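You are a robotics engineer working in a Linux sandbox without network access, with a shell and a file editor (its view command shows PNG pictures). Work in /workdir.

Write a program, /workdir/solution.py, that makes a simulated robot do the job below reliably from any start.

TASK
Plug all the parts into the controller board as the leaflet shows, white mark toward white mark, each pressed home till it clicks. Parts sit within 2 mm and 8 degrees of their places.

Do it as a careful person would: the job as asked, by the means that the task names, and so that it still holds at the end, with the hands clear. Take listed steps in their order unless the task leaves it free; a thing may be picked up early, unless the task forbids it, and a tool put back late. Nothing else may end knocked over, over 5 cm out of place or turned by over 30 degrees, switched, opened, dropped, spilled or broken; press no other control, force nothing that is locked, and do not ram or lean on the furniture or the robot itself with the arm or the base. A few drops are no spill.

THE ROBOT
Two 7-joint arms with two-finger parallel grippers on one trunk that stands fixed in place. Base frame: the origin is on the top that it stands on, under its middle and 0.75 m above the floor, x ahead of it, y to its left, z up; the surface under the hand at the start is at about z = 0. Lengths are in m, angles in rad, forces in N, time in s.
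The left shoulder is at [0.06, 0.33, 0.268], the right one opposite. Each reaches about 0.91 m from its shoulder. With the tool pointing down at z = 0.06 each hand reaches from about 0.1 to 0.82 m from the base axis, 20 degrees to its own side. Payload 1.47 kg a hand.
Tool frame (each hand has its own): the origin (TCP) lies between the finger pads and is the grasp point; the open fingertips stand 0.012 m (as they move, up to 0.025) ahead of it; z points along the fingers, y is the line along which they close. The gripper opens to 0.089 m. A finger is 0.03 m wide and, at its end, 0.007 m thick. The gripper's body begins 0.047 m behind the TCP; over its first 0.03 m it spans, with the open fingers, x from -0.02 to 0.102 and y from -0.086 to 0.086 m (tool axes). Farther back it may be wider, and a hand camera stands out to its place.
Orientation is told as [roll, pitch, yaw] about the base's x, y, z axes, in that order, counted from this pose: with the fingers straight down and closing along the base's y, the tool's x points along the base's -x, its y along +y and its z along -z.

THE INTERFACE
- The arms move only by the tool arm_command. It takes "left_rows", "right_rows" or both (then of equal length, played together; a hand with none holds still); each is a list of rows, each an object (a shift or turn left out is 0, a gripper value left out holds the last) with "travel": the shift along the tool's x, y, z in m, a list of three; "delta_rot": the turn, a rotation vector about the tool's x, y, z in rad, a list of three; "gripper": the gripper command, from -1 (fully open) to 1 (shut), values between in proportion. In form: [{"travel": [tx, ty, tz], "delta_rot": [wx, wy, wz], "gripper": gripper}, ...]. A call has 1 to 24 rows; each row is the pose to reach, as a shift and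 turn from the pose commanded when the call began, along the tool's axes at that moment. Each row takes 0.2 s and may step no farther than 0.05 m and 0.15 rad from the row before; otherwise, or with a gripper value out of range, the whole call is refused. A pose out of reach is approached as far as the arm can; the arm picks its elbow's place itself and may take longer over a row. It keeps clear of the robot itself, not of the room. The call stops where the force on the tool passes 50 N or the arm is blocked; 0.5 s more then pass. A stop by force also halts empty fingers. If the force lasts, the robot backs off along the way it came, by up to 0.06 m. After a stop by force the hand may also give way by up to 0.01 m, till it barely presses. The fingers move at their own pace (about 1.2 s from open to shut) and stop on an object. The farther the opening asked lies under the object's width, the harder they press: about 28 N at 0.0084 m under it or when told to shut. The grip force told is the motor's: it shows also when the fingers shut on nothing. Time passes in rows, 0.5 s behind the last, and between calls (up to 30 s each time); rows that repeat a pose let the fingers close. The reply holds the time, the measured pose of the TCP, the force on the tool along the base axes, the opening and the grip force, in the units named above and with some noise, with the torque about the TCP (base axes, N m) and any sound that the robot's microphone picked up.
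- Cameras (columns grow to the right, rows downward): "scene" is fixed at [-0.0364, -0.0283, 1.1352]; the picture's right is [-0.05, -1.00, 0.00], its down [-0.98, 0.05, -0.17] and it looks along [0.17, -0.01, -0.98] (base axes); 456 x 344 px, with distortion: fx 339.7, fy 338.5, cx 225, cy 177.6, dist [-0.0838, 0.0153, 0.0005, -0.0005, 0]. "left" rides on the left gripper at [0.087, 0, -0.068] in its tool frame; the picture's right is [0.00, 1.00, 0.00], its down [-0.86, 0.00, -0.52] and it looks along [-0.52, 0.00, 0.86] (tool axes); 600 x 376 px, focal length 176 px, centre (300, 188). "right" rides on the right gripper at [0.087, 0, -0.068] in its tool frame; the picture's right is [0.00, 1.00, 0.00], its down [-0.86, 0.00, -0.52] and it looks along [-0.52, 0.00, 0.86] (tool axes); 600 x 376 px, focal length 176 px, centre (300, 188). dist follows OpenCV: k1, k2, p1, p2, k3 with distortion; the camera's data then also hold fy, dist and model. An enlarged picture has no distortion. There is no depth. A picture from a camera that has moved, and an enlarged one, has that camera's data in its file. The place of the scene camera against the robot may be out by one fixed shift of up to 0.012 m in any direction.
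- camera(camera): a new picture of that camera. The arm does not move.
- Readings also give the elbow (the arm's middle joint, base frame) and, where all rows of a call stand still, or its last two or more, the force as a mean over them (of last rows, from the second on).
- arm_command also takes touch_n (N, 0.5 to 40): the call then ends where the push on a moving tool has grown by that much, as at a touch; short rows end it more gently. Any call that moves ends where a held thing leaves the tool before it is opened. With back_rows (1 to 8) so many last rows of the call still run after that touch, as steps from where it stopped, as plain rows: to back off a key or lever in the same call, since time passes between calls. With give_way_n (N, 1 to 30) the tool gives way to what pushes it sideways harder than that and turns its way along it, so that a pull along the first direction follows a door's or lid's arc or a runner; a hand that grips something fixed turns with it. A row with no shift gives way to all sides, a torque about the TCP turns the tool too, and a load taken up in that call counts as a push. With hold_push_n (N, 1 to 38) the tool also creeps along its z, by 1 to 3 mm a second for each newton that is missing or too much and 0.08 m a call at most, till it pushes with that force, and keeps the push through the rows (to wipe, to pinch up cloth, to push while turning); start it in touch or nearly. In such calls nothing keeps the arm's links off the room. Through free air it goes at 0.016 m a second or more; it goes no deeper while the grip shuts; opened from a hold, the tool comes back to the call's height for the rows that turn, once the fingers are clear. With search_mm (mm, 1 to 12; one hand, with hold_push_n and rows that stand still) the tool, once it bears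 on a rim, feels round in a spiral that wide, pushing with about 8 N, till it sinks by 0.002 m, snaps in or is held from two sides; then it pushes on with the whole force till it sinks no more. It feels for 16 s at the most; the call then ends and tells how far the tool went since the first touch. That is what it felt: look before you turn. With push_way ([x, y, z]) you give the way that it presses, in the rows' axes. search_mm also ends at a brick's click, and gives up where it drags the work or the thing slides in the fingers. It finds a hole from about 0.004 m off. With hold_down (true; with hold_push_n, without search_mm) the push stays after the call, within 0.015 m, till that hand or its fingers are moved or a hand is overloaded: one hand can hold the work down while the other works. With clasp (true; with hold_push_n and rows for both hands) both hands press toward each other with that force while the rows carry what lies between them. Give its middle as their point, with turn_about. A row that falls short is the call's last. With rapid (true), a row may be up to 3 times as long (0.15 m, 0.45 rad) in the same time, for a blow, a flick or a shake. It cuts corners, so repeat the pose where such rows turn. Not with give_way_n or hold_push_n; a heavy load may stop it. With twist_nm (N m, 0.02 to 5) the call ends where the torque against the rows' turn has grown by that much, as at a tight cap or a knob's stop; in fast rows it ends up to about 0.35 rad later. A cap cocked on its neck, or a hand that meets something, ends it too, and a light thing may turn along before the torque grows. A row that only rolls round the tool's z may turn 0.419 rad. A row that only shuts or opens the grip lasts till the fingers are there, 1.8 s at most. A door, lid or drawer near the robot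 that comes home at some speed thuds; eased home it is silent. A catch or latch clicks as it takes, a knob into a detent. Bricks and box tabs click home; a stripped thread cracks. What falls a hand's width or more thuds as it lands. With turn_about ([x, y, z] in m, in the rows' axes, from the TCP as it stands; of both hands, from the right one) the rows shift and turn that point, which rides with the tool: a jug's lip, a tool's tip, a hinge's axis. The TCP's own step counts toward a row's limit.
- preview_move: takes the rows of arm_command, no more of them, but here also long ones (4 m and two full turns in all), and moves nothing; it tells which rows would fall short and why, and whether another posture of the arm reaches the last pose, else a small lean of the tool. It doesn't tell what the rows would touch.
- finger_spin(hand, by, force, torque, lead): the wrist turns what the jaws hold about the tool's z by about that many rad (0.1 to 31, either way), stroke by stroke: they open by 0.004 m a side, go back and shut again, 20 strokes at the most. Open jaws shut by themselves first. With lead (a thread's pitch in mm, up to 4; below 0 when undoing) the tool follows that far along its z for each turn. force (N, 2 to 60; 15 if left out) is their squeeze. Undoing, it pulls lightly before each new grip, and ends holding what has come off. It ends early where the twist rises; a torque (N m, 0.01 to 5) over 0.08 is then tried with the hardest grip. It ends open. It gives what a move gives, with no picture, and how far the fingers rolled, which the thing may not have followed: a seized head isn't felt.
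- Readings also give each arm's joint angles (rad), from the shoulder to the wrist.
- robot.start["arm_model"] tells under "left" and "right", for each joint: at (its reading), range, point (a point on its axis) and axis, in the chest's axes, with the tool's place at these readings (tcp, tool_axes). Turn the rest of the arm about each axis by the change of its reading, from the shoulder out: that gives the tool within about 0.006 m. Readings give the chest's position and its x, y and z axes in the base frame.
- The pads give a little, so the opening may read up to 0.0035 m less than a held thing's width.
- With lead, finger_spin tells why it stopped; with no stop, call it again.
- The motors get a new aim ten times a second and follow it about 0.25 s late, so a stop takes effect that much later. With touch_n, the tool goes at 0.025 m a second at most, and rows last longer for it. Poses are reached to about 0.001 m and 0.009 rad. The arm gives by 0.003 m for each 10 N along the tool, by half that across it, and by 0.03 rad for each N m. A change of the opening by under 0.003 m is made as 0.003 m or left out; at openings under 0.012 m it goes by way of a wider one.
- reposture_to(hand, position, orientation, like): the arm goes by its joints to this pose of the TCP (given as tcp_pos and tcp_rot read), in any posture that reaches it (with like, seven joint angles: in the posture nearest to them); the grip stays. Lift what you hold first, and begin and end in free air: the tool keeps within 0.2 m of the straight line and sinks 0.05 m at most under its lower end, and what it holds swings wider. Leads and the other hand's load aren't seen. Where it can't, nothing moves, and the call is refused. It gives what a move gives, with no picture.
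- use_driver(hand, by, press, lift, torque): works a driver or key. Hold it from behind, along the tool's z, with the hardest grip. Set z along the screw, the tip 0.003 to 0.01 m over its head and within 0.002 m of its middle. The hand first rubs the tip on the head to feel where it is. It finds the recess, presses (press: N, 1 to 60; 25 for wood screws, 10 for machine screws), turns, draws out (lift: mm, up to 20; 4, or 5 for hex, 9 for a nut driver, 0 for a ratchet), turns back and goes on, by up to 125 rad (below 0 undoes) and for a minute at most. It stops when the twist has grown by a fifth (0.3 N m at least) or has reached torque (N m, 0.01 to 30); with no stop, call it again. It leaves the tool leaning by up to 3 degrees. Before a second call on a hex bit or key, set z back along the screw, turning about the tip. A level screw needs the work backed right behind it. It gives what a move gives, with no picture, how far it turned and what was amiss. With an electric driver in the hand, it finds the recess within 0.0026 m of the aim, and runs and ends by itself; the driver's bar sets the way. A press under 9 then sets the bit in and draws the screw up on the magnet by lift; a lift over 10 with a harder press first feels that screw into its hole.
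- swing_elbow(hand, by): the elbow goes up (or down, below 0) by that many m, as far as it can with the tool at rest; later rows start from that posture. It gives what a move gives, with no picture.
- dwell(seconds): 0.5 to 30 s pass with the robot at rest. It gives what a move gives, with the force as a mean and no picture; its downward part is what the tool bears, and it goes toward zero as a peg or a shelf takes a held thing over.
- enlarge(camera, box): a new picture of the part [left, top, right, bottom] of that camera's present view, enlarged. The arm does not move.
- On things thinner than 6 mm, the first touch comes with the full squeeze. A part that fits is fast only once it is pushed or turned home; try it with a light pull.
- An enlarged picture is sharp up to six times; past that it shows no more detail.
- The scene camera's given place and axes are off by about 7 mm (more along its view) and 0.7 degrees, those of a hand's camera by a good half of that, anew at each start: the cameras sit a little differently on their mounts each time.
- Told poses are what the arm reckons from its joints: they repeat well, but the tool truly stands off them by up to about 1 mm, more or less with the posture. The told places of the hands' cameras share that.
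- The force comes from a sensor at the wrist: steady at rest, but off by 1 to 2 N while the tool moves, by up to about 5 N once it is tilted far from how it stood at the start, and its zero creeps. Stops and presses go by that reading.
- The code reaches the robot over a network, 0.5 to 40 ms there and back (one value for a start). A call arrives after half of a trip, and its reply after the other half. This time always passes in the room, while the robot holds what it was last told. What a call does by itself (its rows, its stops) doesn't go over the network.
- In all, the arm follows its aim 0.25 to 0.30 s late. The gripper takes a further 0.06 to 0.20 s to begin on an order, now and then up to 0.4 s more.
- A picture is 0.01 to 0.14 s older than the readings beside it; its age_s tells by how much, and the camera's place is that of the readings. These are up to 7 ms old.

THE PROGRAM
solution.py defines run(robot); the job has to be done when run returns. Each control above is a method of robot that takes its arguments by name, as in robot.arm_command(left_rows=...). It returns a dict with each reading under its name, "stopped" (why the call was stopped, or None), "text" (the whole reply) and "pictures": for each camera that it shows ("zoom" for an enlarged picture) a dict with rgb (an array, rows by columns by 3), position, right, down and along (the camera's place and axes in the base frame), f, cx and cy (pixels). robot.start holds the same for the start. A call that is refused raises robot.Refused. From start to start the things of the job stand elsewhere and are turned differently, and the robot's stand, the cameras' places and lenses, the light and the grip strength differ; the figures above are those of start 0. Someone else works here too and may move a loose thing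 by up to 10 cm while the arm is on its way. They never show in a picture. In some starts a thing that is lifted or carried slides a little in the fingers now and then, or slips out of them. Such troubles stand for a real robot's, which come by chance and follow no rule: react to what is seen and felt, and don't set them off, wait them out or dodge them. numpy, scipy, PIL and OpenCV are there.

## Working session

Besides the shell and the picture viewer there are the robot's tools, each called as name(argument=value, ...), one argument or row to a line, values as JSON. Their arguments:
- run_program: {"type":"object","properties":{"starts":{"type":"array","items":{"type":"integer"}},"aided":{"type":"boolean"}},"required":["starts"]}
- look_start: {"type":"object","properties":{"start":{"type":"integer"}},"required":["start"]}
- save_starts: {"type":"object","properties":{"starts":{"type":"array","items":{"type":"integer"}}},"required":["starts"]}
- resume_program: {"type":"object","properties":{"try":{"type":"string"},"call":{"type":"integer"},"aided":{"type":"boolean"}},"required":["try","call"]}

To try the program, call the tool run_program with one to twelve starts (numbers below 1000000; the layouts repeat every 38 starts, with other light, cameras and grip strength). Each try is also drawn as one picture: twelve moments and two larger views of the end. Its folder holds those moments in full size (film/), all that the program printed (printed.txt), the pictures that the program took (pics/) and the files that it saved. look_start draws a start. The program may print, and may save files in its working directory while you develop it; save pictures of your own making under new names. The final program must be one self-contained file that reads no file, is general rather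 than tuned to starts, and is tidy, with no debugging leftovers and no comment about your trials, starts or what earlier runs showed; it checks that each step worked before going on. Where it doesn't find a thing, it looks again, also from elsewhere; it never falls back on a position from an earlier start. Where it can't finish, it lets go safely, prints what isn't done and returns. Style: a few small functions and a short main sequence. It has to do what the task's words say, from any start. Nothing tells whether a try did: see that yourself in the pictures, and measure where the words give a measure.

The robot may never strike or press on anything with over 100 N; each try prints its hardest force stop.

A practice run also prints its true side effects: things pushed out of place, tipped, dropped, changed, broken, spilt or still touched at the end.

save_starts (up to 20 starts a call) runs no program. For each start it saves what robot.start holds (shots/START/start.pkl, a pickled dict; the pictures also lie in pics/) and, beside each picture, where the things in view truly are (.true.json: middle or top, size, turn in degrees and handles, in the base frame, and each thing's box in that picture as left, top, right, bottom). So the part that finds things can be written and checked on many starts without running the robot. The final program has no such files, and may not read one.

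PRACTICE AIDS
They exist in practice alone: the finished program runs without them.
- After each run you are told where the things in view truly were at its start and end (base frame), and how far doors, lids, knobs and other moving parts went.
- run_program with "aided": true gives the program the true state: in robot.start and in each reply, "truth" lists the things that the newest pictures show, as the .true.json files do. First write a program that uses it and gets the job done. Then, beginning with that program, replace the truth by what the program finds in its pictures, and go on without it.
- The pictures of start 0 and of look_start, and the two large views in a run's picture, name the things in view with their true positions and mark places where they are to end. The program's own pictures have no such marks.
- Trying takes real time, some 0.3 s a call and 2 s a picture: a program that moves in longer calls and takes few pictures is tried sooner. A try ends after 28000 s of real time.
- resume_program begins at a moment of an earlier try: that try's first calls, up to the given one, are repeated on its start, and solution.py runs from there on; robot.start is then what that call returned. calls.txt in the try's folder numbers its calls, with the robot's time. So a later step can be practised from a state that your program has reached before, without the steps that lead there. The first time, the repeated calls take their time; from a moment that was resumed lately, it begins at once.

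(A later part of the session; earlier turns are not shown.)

```bash
cd /workdir && cat src/d_view.py src/e_find.py
```

```text
# ---------------------------------------------------------------- pictures and the board

class View:
    """A hand camera's picture; the camera's told place is corrected by the arm's calibration."""

    def __init__(self, arm, picture, rgb):
        self.arm, self.rgb, self.focal = arm, rgb, picture['f']
        self.centre = np.array([picture['cx'], picture['cy']]) - 0.5
        axes = Rotation.from_matrix(np.array([picture[name] for name in ('right', 'down', 'along')]).T)
        self.told = pose(picture['position'], axes.as_matrix())

    def camera(self):
        return self.told @ self.arm.mount

    def project(self, points):
        seen = apply(np.linalg.inv(self.camera()), points)
        return seen[..., :2] / np.maximum(seen[..., 2:], 0.01) * self.focal + self.centre

    def hit(self, pixels, height):
        """Where the rays of these pixels meet a level plane."""
        camera = self.camera()
        rays = (pixels - self.centre) / self.focal @ camera[:3, :2].T + camera[:3, 2]
        return camera[:3, 3] + rays * (height - camera[2, 3]) / np.minimum(rays[..., 2:], -0.01)

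    def sample(self, points):
        """The colours seen at a sheet of points; black outside the picture and behind the open gripper."""
        pixels = self.project(points).astype(np.float32)
        rgb = cv2.remap(cv2.GaussianBlur(self.rgb, (0, 0), 0.7), pixels, None, cv2.INTER_LINEAR)
        aside, down = np.abs(pixels[..., 0] - self.centre[0]) / self.focal, (pixels[..., 1] - self.centre[1]) / self.focal
        rgb[(down > 0.72) | (down > 0.12) & (aside > 0.26) & (aside < 0.38 + down)] = 0
        return rgb


MARKS = MM * np.array([(x, y, 0) for x, row in (
    (70.1, (110, 60, 5)), (6.2, (110, 60, 10)), (10.4, (-55, -110)), (-43.7, (110, 60)), (-45.3, (-22,)),
    (-97.4, (80,)), (-90.8, (-25, -95))) for y in row])
BOARD_SIZE, BOARD_TOP = np.array([0.22, 0.31]), 0.017


def find_marks(view, slack):
    """The pixels at the middles of white patches that measure 10 x 4 mm, give or take a share."""
    scale = view.focal / (view.camera()[2, 3] - BOARD_TOP)
    kernel = np.ones((int(0.006 * scale) * 2 + 1,) * 2, np.uint8)
    bright = cv2.morphologyEx(cv2.GaussianBlur(view.rgb, (0, 0), 0.7).min(2), cv2.MORPH_TOPHAT, kernel)
    peak = cv2.dilate(bright, np.ones((int(0.0012 * scale) * 2 + 3,) * 2, np.uint8))
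    _, labels, stats, _ = cv2.connectedComponentsWithStats(((bright > peak // 2) & (peak > 35)).astype(np.uint8))
    found = []
    for label, (left, top, width, height, area) in enumerate(stats):
        if area > 16 and max(width, height) < 0.025 * scale:
            pixels = np.argwhere(labels[top:top + height, left:left + width] == label)[:, ::-1] + (left, top)
            points = view.hit(pixels, BOARD_TOP)
            short, long = np.sqrt(12 * np.abs(np.linalg.eigvalsh(np.cov(points[:, :2].T))))
            if abs(short / 0.0046 - 1) < 0.12 + slack and abs(long / 0.0104 - 1) < slack:
                found.append(view.project(points.mean(0)))
    return np.array(found).reshape(-1, 2)


def match_marks(view, pixels, board):
    """Pair the found pixels with those of the board's marks that their sockets don't hide."""
    gaps = np.linalg.norm(view.hit(pixels, board[2, 3])[:, None] - apply(board, MARKS), axis=2)
    camera = apply(np.linalg.inv(board), view.camera()[:3, 3])
    found, marks = np.nonzero((gaps < 0.004) & (camera[0] < MARKS[:, 0] + 0.15 * camera[2]))
    return view, pixels[found], MARKS[marks]


def find_board(view, pixels):
    """The board's pose that puts the most of its marks on found ones, or None."""
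    seen, marks = view.hit(pixels, BOARD_TOP)[:, :2] @ [1, 1j], MARKS[:, :2] @ [1, 1j]
    a, b, c, d = np.indices((len(seen),) * 2 + (len(marks),) * 2).reshape(4, -1)
    spin = (seen[a] - seen[b]) / (marks[c] - marks[d] + 1e-9)
    likely = (c < d) & (np.abs(marks[c] - marks[d]) > 0.07) & (np.abs(np.abs(spin) - 1) < 0.12)
    spin, middle = spin[likely], (seen[a] - spin * marks[c])[likely]
    counts = [np.clip(1 - (np.abs(seen[:, None] - m - s * marks).min(0) / 0.003) ** 2, 0, 1).sum()
              for s, m in zip(spin, middle)]
    if max(counts, default=0) < 5.2:
        return None
    spin, middle, camera = spin[np.argmax(counts)], middle[np.argmax(counts)], view.camera()[:3, 3]
    return pose(camera + ((middle.real, middle.imag, BOARD_TOP) - camera) / abs(spin), turn(2, np.angle(spin)))


def nudged(frame, change):
    """A pose shifted by three values and turned about the vertical by a fourth."""
    return pose(frame[:3, 3] + change[:3], turn(2, change[3]) @ frame[:3, :3])


def mark_errors(matches, board):
    return np.concatenate([(view.hit(pixels, board[2, 3]) - apply(board, marks))[:, :2].ravel()
                           for view, pixels, marks in matches]) / (0.2 * MM)


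def calibrate(arm, views):
    """Fit the camera's mount and the board's pose to the marks in several views; tell how many took part."""
    def errors(values):
        arm.mount = pose(values[:3], Rotation.from_rotvec(values[3:6]).as_matrix())
        arm.board = nudged(board, (*values[6:8], 0, values[8]))
        return np.r_[mark_errors(matches, arm.board), values[:3] / 0.008, values[3:6] / 0.015]

    board, values = raised(arm.board, BOARD_TOP - arm.board[2, 3]), np.zeros(9)
    for slack in (0.2, 0.1):
        sightings = [(view, find_marks(view, slack)) for view in views]
        matches = [match_marks(view, pixels, seen) for view, pixels in sightings
                   if (seen := find_board(view, pixels)) is not None]
        if len(matches) < 3:
            break
        values = least_squares(errors, values, loss='soft_l1', x_scale=0.001).x
        errors(values)
    return len(matches)


def sight_board(arm, view, point):
    """Correct the board's pose by the marks in a view, most by those near a point; tell whether there were enough."""
    pixels = find_marks(view, 0.15)
    seen = find_board(view, pixels)
    board = arm.board if seen is None else raised(seen, BOARD_TOP - seen[2, 3])
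    matched = match_marks(view, pixels, board)
    weights = np.repeat(1 / np.hypot(1, np.linalg.norm(apply(board, matched[2]) - point, axis=1) / 0.05), 2)

    def errors(values):
        return np.r_[weights * mark_errors([matched], nudged(board, (*values[:2], 0, values[2]))), values[2] / 0.01]

    if len(matched[1]) >= 2:
        x, y, yaw = least_squares(errors, np.zeros(3), loss='soft_l1', x_scale=0.001).x
        arm.board = nudged(board, (x, y, 0, yaw))
    return len(matched[1]) >= 2


# ---------------------------------------------------------------- telling colours

def ramp(value, zero, one):
    return np.clip((value - zero) / (one - zero), 0, 1)


def disc(radius):
    return cv2.getStructuringElement(cv2.MORPH_ELLIPSE, (2 * radius + 1,) * 2)


def white_balance(view, board):
    """The camera's colour cast, taken from the grey tray on both sides of the board."""
    spots = grid(np.r_[-0.1:0.1:0.004], np.r_[-0.35:-0.17:0.004, 0.17:0.35:0.004], [-0.012])[:, :, 0]
    rgb = view.sample(apply(board, spots))
    grey = np.median(rgb[rgb.any(2)], axis=0)
    return grey / grey.mean()


def read_colours(rgb, grain):
    """How much each point of a flat picture looks like each colour, like the tray and like the table (0 to 1)."""
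    hue, saturation, value = cv2.split(cv2.cvtColor(rgb, cv2.COLOR_RGB2HSV))
    tinted, shown = ramp(saturation, 0.07, 0.15), value > 0
    as_tray = np.where(shown, value * (1 + 0.38 * tinted), np.median(value[shown]) if shown.any() else 0.5)
    coarse = cv2.resize(np.uint8(150 * as_tray), None, fx=grain / 0.005, fy=grain / 0.005, interpolation=cv2.INTER_AREA)
    light = np.maximum(cv2.resize(cv2.medianBlur(coarse, 25), value.shape[::-1]) / np.float32(150), 0.15)
    bright, glaring = value / light, np.clip(0.95 / light, 1.06, 1.25)
    vivid = ramp(saturation, 0.1, 0.2) * ramp(saturation * bright, 0.04, 0.09)
    looks = {name: vivid * ramp(np.abs((hue - own + 180) % 360 - 180), 19, 9) for name, own in HUES.items()}
    looks['green'] *= np.maximum(ramp(saturation * bright, 0.25, 0.36), ramp(saturation, 0.4, 0.52))
    looks['white'] = ramp(saturation, 0.18, 0.08) * ramp(bright, (1 + glaring) / 2, glaring)
    looks['black'] = ramp(bright, 0.85, 0.55) * ramp(saturation * bright, 0.09, 0.04)
    looks['tray'] = (1 - tinted) * ramp(bright, 0.55, 0.85) * (1 - looks['white'])
    looks['table'] = tinted * ramp(np.abs(hue - 142), 40, 25) * ramp(bright, 0.2, 0.35) * (1 - looks['green'])
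    for name, channel, operation in ('mark', rgb.min(2), cv2.MORPH_TOPHAT), ('hole', value, cv2.MORPH_BLACKHAT):
        looks[name] = ramp(cv2.morphologyEx(channel / light, operation, disc(int(0.0045 / grain))), 0.05, 0.25)
    return {name: share * shown for name, share in looks.items()} | {'shown': shown}


def colour_scores(looks):
    """What a point adds to a match if the part shows this or that of COLOURS there."""
    white, black, tray, table = (looks[name] for name in ('white', 'black', 'tray', 'table'))
    coloured, plain = np.max([looks[name] for name in HUES], axis=0), 0.3 * white - 0.7 * (tray + table)
    return np.stack([0 * white, *(1.4 * looks[name] - 0.4 * coloured + plain for name in HUES),
                     black - 0.6 * coloured - 0.7 * table - 0.35 * tray,
                     0.7 * white + 0.2 * black - 0.6 * coloured - 0.7 * table - 0.1 * tray,
                     *(coloured + plain + 2.6 * looks[name] - 0.8 for name in ('mark', 'hole'))]).astype(np.float32)


def edge_scores(rgb, grain):
    """What an outline adds to a match where it passes between two rows, and between two columns."""
    smooth = np.sqrt(cv2.GaussianBlur(rgb, (0, 0), max(0.3 * MM / grain, 0.6)))
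    steps = np.array([np.abs(np.roll(smooth, -1, axis) - smooth).max(2) for axis in (0, 1)]) * MM / grain
    shown = cv2.erode(np.uint8(rgb.any(2)), disc(3))
    return (steps / (np.hypot(*steps) + 0.05) - 0.2) * shown * 4 * MM / grain


# ---------------------------------------------------------------- matching shapes to pictures

def sheet(corner, shape, grain):
    """A level grid of points, rows along x and columns along y."""
    return corner + grain * grid(np.arange(shape[0]), np.arange(shape[1]), [0])[:, :, 0]


def flatten(view, corner, shape, grain):
    """A view laid flat on a level sheet, freed of its colour cast."""
    return (view.sample(sheet(corner, shape, grain)) / view.arm.cast / 255).astype(np.float32)


class Patch:
    """What one view shows round a point, laid flat at that point's height."""

    def __init__(self, view, point, grain, radius=0.056):
        self.eye, self.grain, self.corner = view.camera()[:3, 3], grain, point - (radius, radius, 0)
        self.shape = (int(2 * radius / grain),) * 2
        rgb = flatten(view, self.corner, self.shape, grain)
        self.areas, self.edges = colour_scores(read_colours(rgb, grain)), edge_scores(rgb, grain)
        self.weight = (grain / MM) ** 2 * (self.eye[2] - point[2]) / np.linalg.norm(self.eye - point)

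    def draw(self, kind, placed):
        """The number of the face that the part, so placed, shows at each point of a window, and that window."""
        rays = apply(placed, kind.corners) - self.eye
        flat = (self.eye + rays * (self.corner[2] - self.eye[2]) / rays[:, 2:] - self.corner)[:, :2] / self.grain
        low, high = np.clip([flat.min(0) - 2, flat.max(0) + 3], [[0], [1]], [[self.shape[0] - 1], [self.shape[0]]]).astype(int)
        canvas, flat = np.zeros(high - low, np.uint8), ((flat - low)[:, ::-1] * 16).astype(np.int32)
        eye = (self.eye - placed[:3, 3]) @ placed[:3, :3]
        facing = ((eye - kind.corners[kind.ends[:-1]]) * kind.normals).sum(1) >= 0
        for face in np.argsort(-np.abs(kind.levels - eye[2]), kind='stable'):
            if facing[face]:
                outline = cv2.convexHull(flat[kind.ends[face]:kind.ends[face + 1]])
                cv2.fillConvexPoly(canvas, outline, int(face) + 1, shift=4)
        return canvas, (slice(None), slice(low[0], high[0]), slice(low[1], high[1]))

    def score(self, kind, placed, edges=True):
        """What speaks for the part being so placed, less what speaks against it, in square mm."""
        canvas, window = self.draw(kind, placed)
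        total = np.take_along_axis(self.areas[window], kind.colours[canvas][None], 0).sum()
        if edges:
            across, along = self.edges[window]
            total += across[:-1][canvas[1:] != canvas[:-1]].sum() + along[:, :-1][canvas[:, 1:] != canvas[:, :-1]].sum()
        return self.weight * total - 30 * (placed[2, 2] < -0.7)


def refine(kind, patches, start, step, uneven=False, edges=True):
    """The best matching pose near a start, and its score; on uneven ground the part may also rise and lean."""
    middle = apply(start, kind.middle)

    def moved(values):
        x, y, yaw, z, *lean = np.r_[values, np.zeros(3)][:6] * MM
        return (pose(middle + (x, y, z), Rotation.from_rotvec(50 * np.r_[lean, yaw]).as_matrix()) @ pose(-middle) @ start)

    def cost(values):
        return 0.6 * (values[3:] ** 2).sum() - np.mean([patch.score(kind, moved(values), edges) for patch in patches])

    count = 6 if uneven else 3
    found = minimize(cost, np.zeros(count), method='Nelder-Mead', options={
        'initial_simplex': np.vstack([np.zeros(count), step * np.eye(count)]), 'xatol': step / 10, 'fatol': 10})
    return -found.fun, moved(found.x)


def match(kind, patches, spot, floor):
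    """The ways in which a part may rest with its telling colour over a spot: (score, pose), best first."""
    def spun(rest, over, count):
        rotations = turn(2, np.arange(count) * 2 * np.pi / count) @ rest
        return [kind.resting(rotation, *(over - rotation @ (kind.spot - kind.middle))[:2], floor) for rotation in rotations]

    def best_turns(rest, over):
        scores = [(sum(patch.score(kind, guess, False) for patch in patches), guess) for guess in spun(rest, over, 24)]
        return [guess for _, guess in distinct(kind, scores)]

    rough = []
    for rest in kind.rests:
        _, centred = refine(kind, patches, best_turns(rest, spot)[0], 4, edges=False)
        rough += [refine(kind, patches, guess, 2, edges=False) for guess in best_turns(rest, apply(centred, kind.spot))[:3]]
    fine = distinct(kind, [refine(kind, patches, placed, 1.5) for _, placed in sorted(rough, key=lambda entry: -entry[0])[:6]])
    return distinct(kind, fine + [refine(kind, patches, spun(placed[:3, :3], apply(placed, kind.spot), 2)[1], 2)
                                  for _, placed in fine[:2]])


def distinct(kind, matches):
    kept = []
    for score, placed in sorted(matches, key=lambda entry: -entry[0]):
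        if not any(kind.alike(placed, other) for _, other in kept):
            kept.append((score, placed))
    return kept


# ---------------------------------------------------------------- the map of the table

CORNER, CELLS = np.array([-0.15, -1.0, 0]), (1000, 2000)
TRAY_SIZE, TRAY_FLOOR, TRAY_RIM = np.array([0.277, 0.84]), 0.005, 0.009
HOLDERS = [(0, -0.2155), (-0.0845, -0.3645)]
ROBOT_FEET = [((0.06, 0.33), 0.06, 0.34), ((0.06, -0.33), 0.06, 0.34), ((-0.03, 0), 0.06, 1.0), ((0.03, 0), 0.045, 0.11)]


def cells(points):
    """The map's row and column under each point."""
    index = np.clip(np.rint((points[..., :2] - CORNER[:2]) / MM).astype(int), 0, np.subtract(CELLS, 1))
    return index[..., 0], index[..., 1]


def stamp(heights, points, height):
    """Raise the map to a height within the outline of some points."""
    outline = cv2.convexHull(np.c_[cells(points)[::-1]].astype(np.int32))
    left, top, width, depth = cv2.boundingRect(outline)
    window = heights[top:top + depth, left:left + width]
    np.maximum(window, cv2.fillConvexPoly(np.zeros_like(window), outline - (left, top), height), out=window)


def rectangle(frame, size, middle=(0, 0)):
    return apply(frame, np.c_[middle + np.array([(1, 1), (1, -1), (-1, -1), (-1, 1)]) * size / 2, np.zeros(4)])


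def find_tray(table, board):
    """The pose at which the tray's outline has the table's colour just outside it and not just inside."""
    def outline(size):
        corners = rectangle(np.eye(4), size)
        return np.linspace(corners, np.roll(corners, 1, axis=0), 60).reshape(-1, 3)

    def contrast(frame):
        return table[cells(apply(frame, outer))].mean() - table[cells(apply(frame, inner))].mean()

    outer, inner, tray = outline(TRAY_SIZE + 0.006), outline(TRAY_SIZE - 0.006), board
    for step, count in ((0.004, 6), (0.001, 3)):
        steps = step * np.arange(-count, count + 1)
        tray = max((nudged(tray, (x, y, 0, 2 * yaw)) for x, y, yaw in product(steps, repeat=3)), key=contrast)
    return tray


def overview(view, height):
    """The colours that a view shows at each second cell of the map."""
    return read_colours(flatten(view, CORNER + height * UP, np.array(CELLS) // 2, 2 * MM), 2 * MM)


def map_ground(views, board):
    """The heights of all that is no part and not the board, and where table or tray lie open."""
    table = np.float32([cv2.resize(cv2.blur(overview(view, 0.004)['table'], (3, 3)), CELLS[::-1]) for view in views])
    tray = find_tray(table.mean(0), board)
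    heights = np.zeros(CELLS, np.float32)
    stamp(heights, rectangle(tray, TRAY_SIZE + 0.002), TRAY_RIM)
    level = cv2.morphologyEx(np.uint8(table.max(0) > 0.6), cv2.MORPH_OPEN, disc(4)) | (heights > 0)
    labels = cv2.connectedComponents(level)[1]
    level = cv2.morphologyEx(np.uint8(labels == labels[cells(tray[:3, 3])]), cv2.MORPH_CLOSE, disc(28))
    heights[cv2.erode(np.uint8(heights > 0), np.ones((15, 15), np.uint8)) > 0] = TRAY_FLOOR
    for holder in HOLDERS:
        stamp(heights, rectangle(tray, (0.013, 0.037), holder), 0.017)
    # What else stands on the table is taken for a steep slope that goes on rising away from the robot.
    standing = cv2.fillConvexPoly(np.zeros_like(level), cv2.convexHull(cv2.findNonZero(level)), 1) > level
    standing = cv2.morphologyEx(np.uint8(standing), cv2.MORPH_OPEN, disc(12))
    depth = cv2.distanceTransform(standing, cv2.DIST_L2, 3)
    far = cells(tray[:3, 3])[0]
    depth[far:] = np.maximum.accumulate(standing[far:]).cumsum(0)
    heights = np.maximum(heights, np.minimum(2 * MM * depth + 0.01 * (depth > 0), 0.28))
    for middle, radius, height in ROBOT_FEET:
        stamp(heights, middle + radius * turn(2, np.arange(24) * np.pi / 12)[:, :2, 0], height)
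    return heights, (level > 0) & (heights < 0.02)


def colour_spots(views, colours, allowed):
    """The middles of the blobs of some colours, where no view shows bare ground; steep views count most."""
    points = sheet(CORNER + 0.012 * UP, np.array(CELLS) // 2, 2 * MM)
    shares, total, bare = dict.fromkeys(colours, 0), 1e-6, 0
    for view in views:
        looks, rays = overview(view, 0.012), view.camera()[:3, 3] - points
        weight = looks['shown'] * (rays[..., 2] / np.linalg.norm(rays, axis=2)) ** 4
        shares = {colour: share + weight * looks[colour] for colour, share in shares.items()}
        total, bare = total + weight, np.maximum(bare, cv2.erode(looks['table'] + looks['tray'], disc(1)))
    for colour, share in shares.items():
        blobs = cv2.GaussianBlur(share / total * (1 - 0.7 * bare), (0, 0), 3)
        peaks = np.argwhere((blobs == cv2.dilate(blobs, disc(9))) & (blobs > 0.12) & allowed[::2, ::2])
        for peak in sorted(peaks, key=lambda peak: -blobs[tuple(peak)])[:6]:
            near = tuple(np.clip(peak + grid(*[np.arange(-12, 13)] * 2).reshape(-1, 2), 0, np.subtract(blobs.shape, 1)).T)
            yield colour, np.average(points[near], 0, np.maximum(blobs[near] - blobs[tuple(peak)] / 2, 0))


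class Part:
    """A part as last seen, with the close views of it; its margin tells how much better that pose matched than others."""

    def __init__(self, kind, placed, margin=0):
        self.kind, self.pose, self.margin, self.patches = kind, placed, margin, []

    def middle(self):
        return apply(self.pose, self.kind.middle)

    def corners(self):
        return apply(self.pose, self.kind.corners)

    def near(self, other):
        return np.linalg.norm((self.middle() - other.middle())[:2]) < 0.024


class Bench:
    """The map of what stands on the table, with the board and the parts as last seen."""

    def __init__(self, ground, level, board, seated):
        self.ground, self.level, self.board, self.seated, self.loose = ground, level, board, seated, []
        self.fixed = ground.copy()
        stamp(self.fixed, rectangle(board, BOARD_SIZE), BOARD_TOP)
        for kind, x, y in SOCKETS:
            size = (0.017, 0.017) if kind is KNOB else kind.size[:2] + 0.005
            stamp(self.fixed, rectangle(board, size, (x * MM, y * MM)), BOARD_TOP + kind.rim)

    def heights(self, without=None):
        heights = self.fixed.copy()
        for part in [*self.loose, *(Part(socket.kind, socket.seat(self.board)) for socket in self.seated)]:
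            if part is not without:
                stamp(heights, part.corners(), part.corners()[:, 2].max())
        return heights

    def ground_under(self, kind, placed):
        """The heights under the middle nine tenths of a part."""
        spots = kind.middle + 0.45 * kind.size * grid(*[np.linspace(-1, 1, 15)] * 3).reshape(-1, 3)
        return self.fixed[cells(apply(placed, spots))]

    def identify(self, kind, patches, spot):
        """The part of this kind that the patches show best near a spot, and its score."""
        floor = min(np.percentile(self.ground_under(kind, pose(spot)), 30), 0.025)
        matches = match(kind, patches, spot, floor)
        if len(patches) > 1 and np.abs(self.ground_under(kind, matches[0][1]) - floor).max() > MM:
            matches = distinct(kind, matches + [refine(kind, patches, placed, 2, True) for _, placed in matches[:4]])
        return matches[0][0], Part(kind, matches[0][1], matches[0][0] - matches[1][0])

    def sightings(self, views, kinds):
        """The parts of these kinds that two or more of the views show and none denies: (score, part)."""
        allowed = self.level & (self.heights() - self.ground < MM)
        for colour, spot in colour_spots(views, {kind.colour for kind in kinds}, allowed):
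            clear = [view for view in views if view.sample(sheet(spot - (0.01, 0.01, 0), (2, 2), 0.02)).any(2).all()]
            clear.sort(key=lambda view: np.linalg.norm(view.camera()[:3, 3] - spot))
            patches = [Patch(view, spot, 0.7 * MM) for view in clear[:3]]
            for kind in dict.fromkeys(kinds) if len(patches) > 1 else []:
                if kind.colour == colour:
                    score, part = self.identify(kind, patches, spot)
                    if score > 0.5 * kind.area and all(patch.score(kind, part.pose) > -0.1 * kind.area for patch in patches):
                        yield score, part

    def seek(self, views):
        """Share out what the views show among the parts that are not seated, so that it matches best in all."""
        kinds, sites = [socket.kind for socket in SOCKETS if socket not in self.seated], {}
        for score, part in sorted(self.sightings(views, kinds), key=lambda entry: -entry[0]):
            site = sites.setdefault(next((first for first in sites if part.near(first)), part), {})
            site.setdefault(part.kind, (score, part))
        table = [[site.get(kind, (0, None)) for kind in kinds] for site in sites.values()]
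        scores = np.reshape([[score for score, _ in row] for row in table], (-1, len(kinds)))
        self.loose = [table[i][j][1] for i, j in zip(*linear_sum_assignment(-scores)) if scores[i, j]]

    def inspect(self, part, view):
        """Fit a part anew with one more close view; tell whether that view shows it."""
        spot = apply(part.pose, part.kind.spot)
        part.patches = [Patch(view, spot, 0.4 * MM), *part.patches[:3]]
        seen = self.identify(part.kind, part.patches, spot)[1]
        score, part.pose = refine(part.kind, part.patches[:1], seen.pose, 1)
        part.margin = seen.margin
        return score > 0.5 * part.kind.area

    def doubtful(self, part):
        """Whether a part needs another close view, from elsewhere."""
        uneven = np.ptp(self.ground_under(part.kind, part.pose)) > MM
        return len(part.patches) < (3 if part.margin < 25 else 2 if uneven else 1)
```

```bash
cd /workdir && cat src/f_plan.py dev/hooks.py dev/ld.py mk.sh lg.sh; nproc
```

```text
# ---------------------------------------------------------------- room for the arms

OPEN, PLAY, HOVER = 0.089, 0.005, 0.08
# One finger, from the middle of its tip's inner edge, and the rest of the hand, in the tool's axes (mm).
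FINGER = MM * np.vstack([shell((-15, 0, -38), (15, 7, 0), 5), shell((-8, 7, -38), (8, 13, -10), 7),
                         shell((-18, 0, -72), (18, 42, -38), 11)])
BODY = MM * np.vstack([shell(low, high, 16) for low, high in (
    ((-32, -54, -80), (32, 54, -43)), ((-62, -54, -155), (41, 54, -78)), ((32, -18, -105), (102, 18, -57)),
    ((102, -18, -105), (115, 18, -70)), ((-48, -48, -290), (48, 48, -155)))])


def reach(opening):
    """How far the fingertips stand ahead of the TCP."""
    return 0.0252 - 2.6 * (opening - 0.018) ** 2


def fingers(*openings):
    one = np.vstack([FINGER + (0, opening / 2, reach(opening)) for opening in openings])
    return np.vstack([one, one * (1, -1, 1)])


def strain(joints, before):
    """How awkward postures are: twisted, stretched, folded, near the joints' limits or far from the one before."""
    margins, change = np.minimum(joints - JOINT_LOW, JOINT_HIGH - joints), np.abs(joints - before)
    elbow, wrist = joints[:, 3], joints[:, 5]
    return (joints ** 2 @ (0.1, 0, 0.4, 0, 0.4, 0, 0) + 2 * (np.maximum(0.6 - margins, 0) ** 2).sum(1)
            + 8 * np.maximum(1.2 - elbow, 0) ** 2 + 8 * np.maximum(elbow - 2.7, 0) + 2 * np.maximum(0.3 - wrist, 0) ** 2
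            + 0.2 * change[:, :6].max(1) + 0.06 * change[:, 6])


def pieces(side, start, end):
    """The postures that part a move by the joints into pieces in which the tool neither strays nor sags much."""
    tcp = forward(side, np.linspace(start, end, 12))[2]
    stray = np.linalg.norm(tcp - np.linspace(tcp[0], tcp[-1], 12), axis=1).max()
    if stray < 0.15 and tcp[:, 2].min() > tcp[[0, -1], 2].min() - 0.03:
        return [end]
    return pieces(side, start, (start + end) / 2) + pieces(side, (start + end) / 2, end)


def tucked(side, joints):
    """The posture that points the same way as this one, with the hand drawn in and up."""
    x, y, _ = forward(side, joints)[1] - SHOULDER[side]
    return np.array([np.arctan2(y, x) * JOINT_SIGN[side][0], -0.2, 0, 1.8, 0, 1.8, joints[6]])


class Room:
    """What a map of heights leaves free for the fingers, the hand and the forearm."""

    def __init__(self, heights):
        self.near, self.wide = cv2.dilate(heights, disc(2)), cv2.dilate(heights, disc(6))
        self.far = cv2.dilate(heights, np.ones((101, 101), np.uint8))

    @staticmethod
    def above(heights, points):
        return (points[..., 2] - heights[cells(points)]).min(-1)

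    def gaps(self, tool, *openings):
        """How far the hand could still sink: if it is placed well, and if it is some mm off to a side."""
        tips, body = apply(tool, fingers(*openings)), self.above(self.wide, apply(tool, BODY))
        return min(self.above(self.near, tips), body), min(self.above(self.wide, tips), body - 0.005)

    def forearm_clear(self, side, joints):
        elbow, wrist, _, _ = forward(side, joints)
        forearm = np.linspace(elbow, wrist, 10, axis=-2)
        from_other = np.linalg.norm((forearm - SHOULDER[side] * (1, -1, 1))[..., :2], axis=-1).min(-1)
        return (self.above(self.far, forearm) > 0.06) & (from_other > 0.22)

    def postures(self, side, tool):
        joints = inverse(side, tool)
        return joints[self.forearm_clear(side, joints)]

    def passable(self, side, start, end, points):
        """Whether the arm, with these points of the tool, goes by its joints from one posture to another in free air."""
        path = np.linspace(start, end, 30)
        _, _, tcp, axes = forward(side, path)
        gaps = self.above(self.wide, tcp[:, None] + points @ axes.transpose(0, 2, 1))
        return gaps.min() > min(0.02, *gaps[[0, -1]] - 2 * MM) and self.forearm_clear(side, path[3:-3]).all()


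# ---------------------------------------------------------------- planning

# A grip holds the part at a pose in the tool's frame. A step carries it so to a goal: its seat, or a free spot.
Grip = namedtuple('Grip', 'cost arm joints hold width')
Step = namedtuple('Step', 'cost grip goal seats')


def squeeze(skin):
    """Where the pads meet a part, given by its points from between the fingertips: (extent, middle, width)."""
    aside, ahead = np.abs(skin[:, 0]) - 0.015, skin[:, 2]
    may, surely = skin[(aside < 1.5 * MM) & (ahead < 1.5 * MM), 1], skin[(aside < -MM) & (ahead < -MM)]
    touched = [surely[np.abs(surely[:, 1] - end) < 0.3 * MM] for end in (may.min(initial=1), may.max(initial=-1))]
    if min(map(len, touched)) == 0:
        return 0, None, None
    extent = min(np.ptp(points, axis=0).sum() for points in touched)
    return extent, np.mean([points.mean(0) for points in touched], axis=0), np.ptp(may)


def squared(rotation):
    """A part's turn with that of its axes set plumb that is nearest to it."""
    axis = np.argmax(np.abs(rotation[2]))
    top = rotation[:, axis] * np.sign(rotation[2, axis])
    return Rotation.from_rotvec(np.cross(top, UP)).as_matrix() @ rotation


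def flips(kind, placed):
    """How often a part has to be tipped over before it can be seated; a fuse is seated straight from its side."""
    return max(int(1.5 - np.clip(placed[2, 2] / 1.4, -0.51, 0.51)) - (kind in FUSES), 0)


class Planner:
    """Finds the next step toward seating a part in a socket."""

    def __init__(self, bench, arms, part, socket, barred):
        self.bench, self.arms, self.part, self.kind, self.socket, self.barred = bench, arms, part, part.kind, socket, barred
        self.heights = bench.heights(without=part)
        self.room = Room(self.heights)

    def effort(self, arm, tool, before):
        """What it costs an arm to come down to a pose, infinite if it can't or has failed there, and the posture."""
        low, high = self.room.postures(arm.side, tool), self.room.postures(arm.side, raised(tool, HOVER))
        if not (len(low) and len(high)) or any(arm is other and close(tool, failed, 0.02, 0.2) for other, failed in self.barred):
            return np.inf, None
        joints = low[np.argmin(strain(low, before))]
        far = max(np.linalg.norm((tool[:3, 3] - SHOULDER[arm.side])[:2]) - 0.5, 0)
        return (strain(low, before).min() + strain(high, joints).min()) / 2 + 4 * far, joints

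    def placings(self, placed, rotation, across):
        """Good places for the hand, so turned, round a part: (cost, tool pose, width)."""
        kind, lying = self.kind, abs(placed[2, 2]) < 0.7
        middle, skin = apply(placed, kind.middle), apply(placed, kind.skin)
        span, tilt = np.ptp(skin @ rotation[:, 1]), np.arccos(np.clip(-rotation[2, 2], -1, 1))
        for offset in MM * (np.arange(-18, 19, 3) if lying else np.arange(-12, 13, 6)):
            tool = pose(middle + offset * across - reach(span) * rotation[:, 2], rotation)
            gap, safe_gap = self.room.gaps(tool, span, span + 2 * PLAY)
            over_foot = middle[2] - 0.015 * np.sin(tilt) - skin[:, 2].min()
            for lift in {max(1.5 * MM - gap, height * MM - over_foot) for height in ([2] if lying else [4, 6.5, 9, 11.5, 14])}:
                tips = middle + offset * across + lift * UP
                extent, touch, width = squeeze((skin - tips) @ rotation)
                if extent > 0.004:
                    touch = tips + rotation @ touch
                    lever = np.linalg.norm(np.cross(touch - middle, rotation[:, 1]))
                    cost = 4 * ramp(extent, 0.024, 0) + 80 * lever + 1.5 * ramp(safe_gap + lift, MM, -0.002)
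                    yield cost, raised(tool, lift) @ pose((0, (touch - tips) @ rotation[:, 1], 0)), width

    def grips(self, placed):
        """The ways to take a part with the hand clear of all else, best first."""
        axes, found = placed[:3, :3], []
        plumb = np.argmax(np.abs(axes[2]))
        down, count = -np.sign(axes[2, plumb]) * axes[:, plumb], 12 if self.kind.round and plumb == 2 else 4
        tilts = (0, 20, 40) if placed[2, 2] > 0.7 else (0, 15, 30, 37, 45, 52, 60)
        for spin, tilt in product(range(count), {*tilts, *np.negative(tilts)}):
            closing = Rotation.from_rotvec(down * 2 * np.pi * spin / count).apply(axes[:, plumb - 1])
            straight = np.c_[np.cross(closing, down), closing, down]
            rotation = straight @ turn(1, np.radians(tilt))
            for cost, tool, width in sorted(self.placings(placed, rotation, straight[:, 0]), key=lambda entry: entry[0])[:7]:
                for arm in self.arms if self.room.gaps(raised(tool, HOVER), OPEN)[1] > 0.015 else []:
                    effort, joints = self.effort(arm, tool, arm.joints)
                    effort += 0.3 * arm.parked() - 1.5 * arm.hovers(tool)
                    found.append(Grip(cost + effort, arm, joints, np.linalg.inv(tool) @ placed, width))
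        return sorted((grip for grip in found if grip.cost < np.inf), key=lambda grip: grip.cost)

    def seatings(self, placed):
        """The steps that carry a part straight to its seat."""
        for grip, spin in product(self.grips(placed), range(self.kind.turns)):
            seat = self.socket.seat(grip.arm.board) @ pose(rotation=turn(2, 2 * np.pi * spin / self.kind.turns))
            tool = seat @ np.linalg.inv(grip.hold)
            tilt, facing = np.arccos(np.clip(-tool[2, 2], -1, 1)), abs(tool[:3, 1] @ grip.arm.board[:3, 1])
            beyond = (apply(tool, CAMERA) - seat[:3, 3]) @ grip.arm.board[:3, 0]
            if tilt < (1.1 if self.kind in FUSES else 0.4) and beyond < 0.03:
                gap, safe_gap = self.room.gaps(tool, grip.width, grip.width + 2 * PLAY)
                if gap > -0.004:
                    cost = 2 * ramp(gap, 0, -0.004) + ramp(safe_gap, 0, -0.01) + 4 * tilt - 0.3 * facing
                    yield Step(grip.cost + cost + self.effort(grip.arm, tool, grip.joints)[0], grip, seat, True)

    def spots(self, placed):
        """Level places with room round them, well apart: (cost, point)."""
        room = MM * cv2.distanceTransform(np.uint8(self.bench.level & (self.heights < TRAY_RIM - MM)), cv2.DIST_L2, 3)
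        points = sheet(np.array([0.1, -0.65, 0]), (45, 130), 0.01).reshape(-1, 3)
        points = points[room[cells(points)] > np.linalg.norm(self.kind.size[:2]) / 2 + 0.015]
        points[:, 2] = self.heights[cells(points)]
        ends = placed[:3, 3], self.socket.seat(self.bench.board)[:3, 3]
        costs = 60 * np.maximum(0.06 - room[cells(points)], 0) + sum(np.linalg.norm(points - end, axis=1) for end in ends)
        kept = []
        for index in np.argsort(costs):
            if all(np.linalg.norm(points[index] - other) > 0.05 for _, other in kept):
                kept.append((costs[index], points[index]))
        return kept[:24]

    def set_downs(self, placed, tip_over):
        """The steps that carry a part to a free spot, as it rests or tipped a quarter turn toward upright."""
        ways = {}
        for grip in self.grips(placed):
            held = np.linalg.inv(grip.hold)
            for quarter in (1, -1) if tip_over else (0,):
                rest = squared(placed[:3, :3] @ Rotation.from_rotvec(held[:3, 1] * quarter * np.pi / 2).as_matrix())
                tool = self.kind.resting(rest, 0, 0, 0) @ held
                if (not tip_over or rest[2, 2] > placed[2, 2] + 0.5) and apply(tool, np.vstack([fingers(grip.width), BODY]))[:, 2].min() > 1.5 * MM:
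                    tilt = np.arccos(np.clip(-tool[2, 2], -1, 1))
                    ways.setdefault((grip.arm, held[:3, :3].round(2).tobytes()), (grip.cost + tilt * (1 if tip_over else 3), grip, rest))
        for (cost, grip, rest), (spot_cost, spot) in product(sorted(ways.values(), key=lambda way: way[0])[:6], self.spots(placed)):
            for yaw in np.arange(12) * np.pi / 6:
                goal = self.kind.resting(turn(2, yaw) @ rest, *spot)
                tool = goal @ np.linalg.inv(grip.hold)
                gap, safe_gap = self.room.gaps(tool, grip.width + 2 * PLAY)
                if gap > MM:
                    cramped = 2 * ramp(safe_gap, MM, -0.005) + goal[0, 2]
                    yield Step(cost + spot_cost + cramped + self.effort(grip.arm, tool, grip.joints)[0], grip, goal, False)

    def first_step(self, placed, set_downs):
        """The best first step of a way to seat the part with so many set-downs between, at that way's cost; or None."""
        steps = self.set_downs(placed, flips(self.kind, placed) == set_downs) if set_downs else self.seatings(placed)
        tried = []
        for step in sorted(steps, key=lambda step: step.cost):
            if step.cost < np.inf and len(tried) < 8 and not any(close(step.goal, goal, 0.06, 0.6) for goal in tried):
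                if step.seats:
                    return step
                if after := self.first_step(step.goal, set_downs - 1):
                    return step._replace(cost=step.cost + after.cost)
                tried.append(step.goal)

    def plan(self):
        """The next step by the shortest way or, if that is awkward, by one with another set-down; or None."""
        needed = flips(self.kind, self.part.pose)
        ways = [self.first_step(self.part.pose, needed)]
        if not ways[0] or ways[0].cost > 6 + 2 * needed:
            ways.append(self.first_step(self.part.pose, needed + 1))
        return min(filter(None, ways), key=lambda step: step.cost, default=None)




# ======== dev logging (not part of the final program)
import pickle, time, re, traceback
np.set_printoptions(precision=1, suppress=True, linewidth=200)
LOG = open('log.txt', 'w'); NOW = [0]; TRUTH = [None]; NPIC = [0]
def log(*a): print(f'{NOW[0]:6.1f}', *a, file=LOG, flush=True)
class Spy:
    def __init__(s, r): s.r, s.start, s.Refused, s.n = r, r.start, r.Refused, 0
    def __getattr__(s, name):
        def f(**k):
            s.n += 1
            try: rep = getattr(s.r, name)(**k)
            except s.Refused as e: log('  REFUSED', name, e, np.array(k.get('like', [])), np.array(k.get('position', [])) * 1e3); raise
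            NOW[0] = rep.get('time_s', NOW[0]); TRUTH[0] = rep.get('truth', TRUTH[0])
            side = k.get('hand') or ('left' if 'left_rows' in k else 'right' if 'right_rows' in k else None)
            extra = ' | '.join(l for l in rep['text'].split('\n') if not re.match(r'(time_s|left_|right_|chest|\w+ joints allow)', l))
            if name in ('arm_command', 'reposture_to'):
                o = {a: b for a, b in k.items() if a in ('touch_n', 'hold_push_n', 'search_mm')}
                log(f'  #{s.n} {name[:3]} {side[0]}', np.array(rep[side + '_tcp_pos']) * 1e3, 'F', np.array(rep[side + '_force']), f"w {rep[side + '_grip_width'] * 1e3:.1f}", o or '',
                    str(np.array(rep[side + '_joint angles'])) + ('*' if np.abs(np.array(rep[side + '_joint angles']) - k['like']).max() > .3 else '') if 'like' in k else '', rep['stopped'] or '', extra[:300])
            elif name == 'preview_move' and 'every row' not in extra: log('  preview', extra[:300])
            return rep
        return f
def pdesc(p):
    T = p.pose; d = T[:3, 0] if T[2, 2] > .7 else T[:3, 2]
    return f"{p.kind.name} {p.middle() * 1e3} tilt {np.degrees(np.arccos(np.clip(T[2, 2], -1, 1))):.0f} dir {np.degrees(np.arctan2(d[1], d[0])):.0f} up {'xyz'[np.abs(T[2, :3]).argmax()]} m {p.margin:.0f}"
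def tdesc(T): return f"({T[:3, 3] * 1e3} tilt {np.degrees(np.arcsin(np.clip(-T[2, 0], -1, 1))):.0f} yaw {np.degrees(np.arctan2(-T[0, 1], T[1, 1])):.0f})"
def near_truth(point):
    if not TRUTH[0]: return ''
    T = TRUTH[0]; T = T['things'] if isinstance(T, dict) and 'things' in T else T
    if isinstance(T, dict): T = [t for v in T.values() for t in (v['things'] if isinstance(v, dict) else v)]
    T = [t for t in T if 'centre' in t]
    if not T: return ''
    t = min(T, key=lambda t: np.linalg.norm(t['centre'] - point)); return f"TRUE {t['name'][:12]} err {(point - t['centre']) * 1e3} yaw {t.get('yaw')} tilt {t.get('tilt')}"
def hook(owner, name, after=None, before=None):
    f = owner[name] if isinstance(owner, dict) else getattr(owner, name)
    def g(*a, **k):
        t = time.process_time()
        if before: before(*a, **k)
        try: r = f(*a, **k)
        except Trouble as e: log('!!', name, type(e).__name__, e if not isinstance(e, Barred) else tdesc(e.args[1])); raise
        if after: after(r, time.process_time() - t, *a, **k)
        return r
    owner.__setitem__(name, g) if isinstance(owner, dict) else setattr(owner, name, g)
def dump(name, views):
    pickle.dump([(v.arm.side, v.arm.mount, v.arm.cast, v.arm.board, v.told, v.focal, v.centre, cv2.imencode('.png', v.rgb)[1]) for v in views], open(name, 'wb'))
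def shot(view, tag):
    NPIC[0] += 1; dump(f'v{NPIC[0]:03}_{tag}.pkl', [view]); return NPIC[0]
def after_seek(r, t, b, views):
    dump(f'survey{int(NOW[0])}.pkl', views); log(f'SEEK {t:.0f}s', len(b.loose), 'board', b.board[:3, 3] * 1e3)
    pickle.dump((b.ground, b.level, b.board, [(p.kind.name, p.pose) for p in b.loose]), open(f'bench{int(NOW[0])}.pkl', 'wb'))
    for p in b.loose: log('    ', pdesc(p))
hook(Bench, 'seek', after_seek)
hook(Bench, 'inspect', lambda r, t, b, p, v: log(f'INSPECT v{shot(v, "part")} {t:.1f}s', r, pdesc(p), 'q', np.array([a.score(p.kind, p.pose) / p.kind.area for a in p.patches]), near_truth(p.middle())))
hook(Planner, 'plan', lambda s, t, P: log(f'PLAN {t:.1f}s', P.kind.name, s and f"{s.grip.arm.side} c {s.cost:.1f} w {s.grip.width * 1e3:.1f} {tdesc(P.part.pose @ np.linalg.inv(s.grip.hold))} -> {'SEAT' if s.seats else 'spot'} {tdesc(s.goal @ np.linalg.inv(s.grip.hold))}"))
OLD = [None, None]
def before_sight(arm, view, point): OLD[0] = np.linalg.inv(arm.board)
hook(globals(), 'sight_board', lambda r, t, arm, view, point: log(f'SIGHT v{shot(view, "board")}', r, len(match_marks(view, find_marks(view, .15), arm.board)[1]), 'shift', (apply(arm.board @ OLD[0], point) - point) * 1e3,
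     'hand', near_truth(apply(arm.tool, apply(OLD[1].hold, OLD[2].kind.middle))) if len(OLD) > 2 else ''), before_sight)
def before_take(job, part, grip): OLD[1:] = [grip, part]; log('TAKE', part.kind.name)
hook(Job, 'take', None, before_take)
hook(globals(), 'calibrate', lambda r, t, arm, views: log('CAL', arm.side, r, arm.mount[:3, 3] * 1e3, rotvec(arm.mount[:3, :3]) * 1e3, arm.board[:3, 3] * 1e3))
for _n in ('set_down', 'plug_in', 'examine', 'survey'): hook(Job, _n)
hook(Job, 'press', lambda r, t, *a: log('PRESSED', r), lambda *a: log('PRESS'))
hook(Job, 'fill', lambda r, t, job, s: log('FILLED', s.kind.name, r))
_run = run
def run(robot):
    try: _run(Spy(robot))
    except Exception: log(traceback.format_exc()); raise
import glob,pickle,sys,json,time
for f in sorted(glob.glob('/workdir/src/[a-h]_*.py')): exec(compile(open(f).read(),f,'exec'))
np.set_printoptions(precision=2,suppress=True,linewidth=170)
class FakeArm:
    def __init__(s,side): s.side,s.mount,s.board=side,np.eye(4),None; s.joints=np.array([0,0,0,2,0,1.2,0.])
    def hovers(s,t): return False
    def parked(s): return False
def load(n):
    A={s:FakeArm(s) for s in SIDES}
    V=[View(A[s],p,cv2.imdecode(im,1)) for s,p,im in pickle.load(open(sorted(glob.glob(f'/workdir/runs/01[01]_start{n}/out.pkl'))[-1],'rb'))]
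    return A,V
def truth(n):
    T={}
    for c in ['scene','left','right']:
        for t in json.load(open(f'/workdir/shots/{n}/pics/000_{c}.true.json'))['things']: T[(t['name'],tuple(t['centre']))]=t
    return list(T.values())
def save(im,n='a'): cv2.imwrite(f'/tmp/{n}.png',np.ascontiguousarray(im[...,::-1]) if im.ndim==3 else im)
def cal(n,pr=False):
    A,V=load(n)
    for k,s in enumerate(SIDES):
        W=V[5*k:5*k+5]; A[s].board=find_board(W[0],find_marks(W[0],.2)); c=calibrate(A[s],W)
        if pr:
            M=[match_marks(v,find_marks(v,.08),A[s].board) for v in W]
            print(n,s,c,[len(m[1]) for m in M],np.array([np.abs(mark_errors([m],A[s].board)).mean()*.2 for m in M if len(m[1])]),A[s].mount[:3,3]*1000,rotvec(A[s].mount[:3,:3])*1000,A[s].board[:2,3]*1000,round(np.degrees(rotvec(A[s].board[:3,:3])[2]),2))
    return A,[V[i] for i in (0,4,5,9)]
def warp(v,P):
    uv=v.project(P).astype('f4'); return cv2.remap(v.rgb,uv[...,0],uv[...,1],cv2.INTER_LINEAR)
NAMES={'plug-in relay':RELAY,'smoothing capacitor':CAPACITOR,'two-way terminal plug':PLUGS[0],'three-way terminal plug':PLUGS[1],'four-way terminal plug':PLUGS[2],'yellow plug-in fuse':FUSES[0],'red plug-in fuse':FUSES[1],'motor driver module':DRIVER,'processor module':PROCESSOR,'plug-in buzzer':BUZZER,'display module':DISPLAY,'orange pointer knob':KNOB}
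def desc(p):
    T=p.pose; up=T[2,2]>.7; d=T[:3,0] if up else T[:3,2]
    return f"{p.kind.name[:9]:9} {(p.middle()*1e3).round(1)} tilt {np.degrees(np.arccos(np.clip(T[2,2],-1,1))):.0f} dir {np.degrees(np.arctan2(d[1],d[0])):.0f} up {'xyz'[np.abs(T[2,:3]).argmax()]} m {p.margin:.0f}"
def overlay(v,p,r=.04,g=.0004):
    m=p.middle(); P=Patch(v,m,g,r); im=v.sample(sheet(P.corner,P.shape,g)).copy(); c=np.zeros(P.shape,'u1'); d,w=P.draw(p.kind,p.pose); c[w[1:]]=d
    e=(c!=np.roll(c,1,0))|(c!=np.roll(c,1,1)); im[e]=im[e]//2+(127,0,127); return im[::-1,::-1]
KINDS={s.kind.name:s.kind for s in SOCKETS}
def bench(run,i=0):
    f=sorted(glob.glob(f'/workdir/runs/{run}*/bench*.pkl'),key=lambda f:int(f.split('bench')[1][:-4]))[i]
    ground,level,B,P=pickle.load(open(f,'rb')); b=Bench(ground,level,B,[]); b.loose=[Part(KINDS[k],T) for k,T in P]; return b
def TP(p,tilt,yaw): return pose(np.array(p)*MM,turn(2,np.radians(yaw))@turn(1,-np.radians(tilt))@DOWN)
def arm_at(side,q,w=.089,board=None):
    a=Arm.__new__(Arm); a.side=side; a.joints=np.array(q,float); a.tool=pose(*forward(side,a.joints)[2:]); a.width=w; a.load=np.zeros((0,3)); g=a.sign=SIDES[side]; a.home=viewpoint((0.2,0.6*g,0.47),0.6*g,0.2); a.board=board; return a
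def views(pat):
    out=[]
    for f in sorted(glob.glob('/workdir/runs/'+pat)):
        for side,mount,cast,board,told,focal,centre,im in pickle.load(open(f,'rb')):
            v=View.__new__(View); v.arm=FakeArm(side); v.arm.mount,v.arm.cast,v.arm.board=mount,cast,board; v.told,v.focal,v.centre,v.rgb=told,focal,centre,cv2.imdecode(im,1); out.append(v)
    return out
#!/bin/bash
# mk.sh [extra dev files]: builds solution.py
cd /workdir; cat src/[a-h]_*.py "$@" > solution.py; python -c "import ast;ast.parse(open('solution.py').read())"; wc -l solution.py
#!/bin/bash
# lg.sh RUN [from] [to]: log between times
awk -v a=${2:-0} -v b=${3:-1e9} '$1+0>=a && $1+0<=b' /workdir/runs/$1*/log.txt | sed "s/  */ /g; s/\[ /[/g; s/^ //; s/{'touch_n': /T/; s/{'hold_push_n': /P/; s/'search_mm': /S/; s/stopped in row [0-9]* ([a-z]* hand): the force on the tool changed by as much as was asked[^|]*/TOUCH /g; s/stopped in row [0-9]* ([a-z]* hand): it sank and bears again, or is held from two sides/SANK/g; s/the [a-z]* tool went since the first touch//; s/; the commanded pose is now the measured one//g; s/ arm / /; s/reposture_to it found no way there; nothing moved//" | grep -v '^[0-9.]* [a-z0-9 -]* \[.*\] tilt [0-9]* dir' | cut -c1-${W:-200}
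2
```

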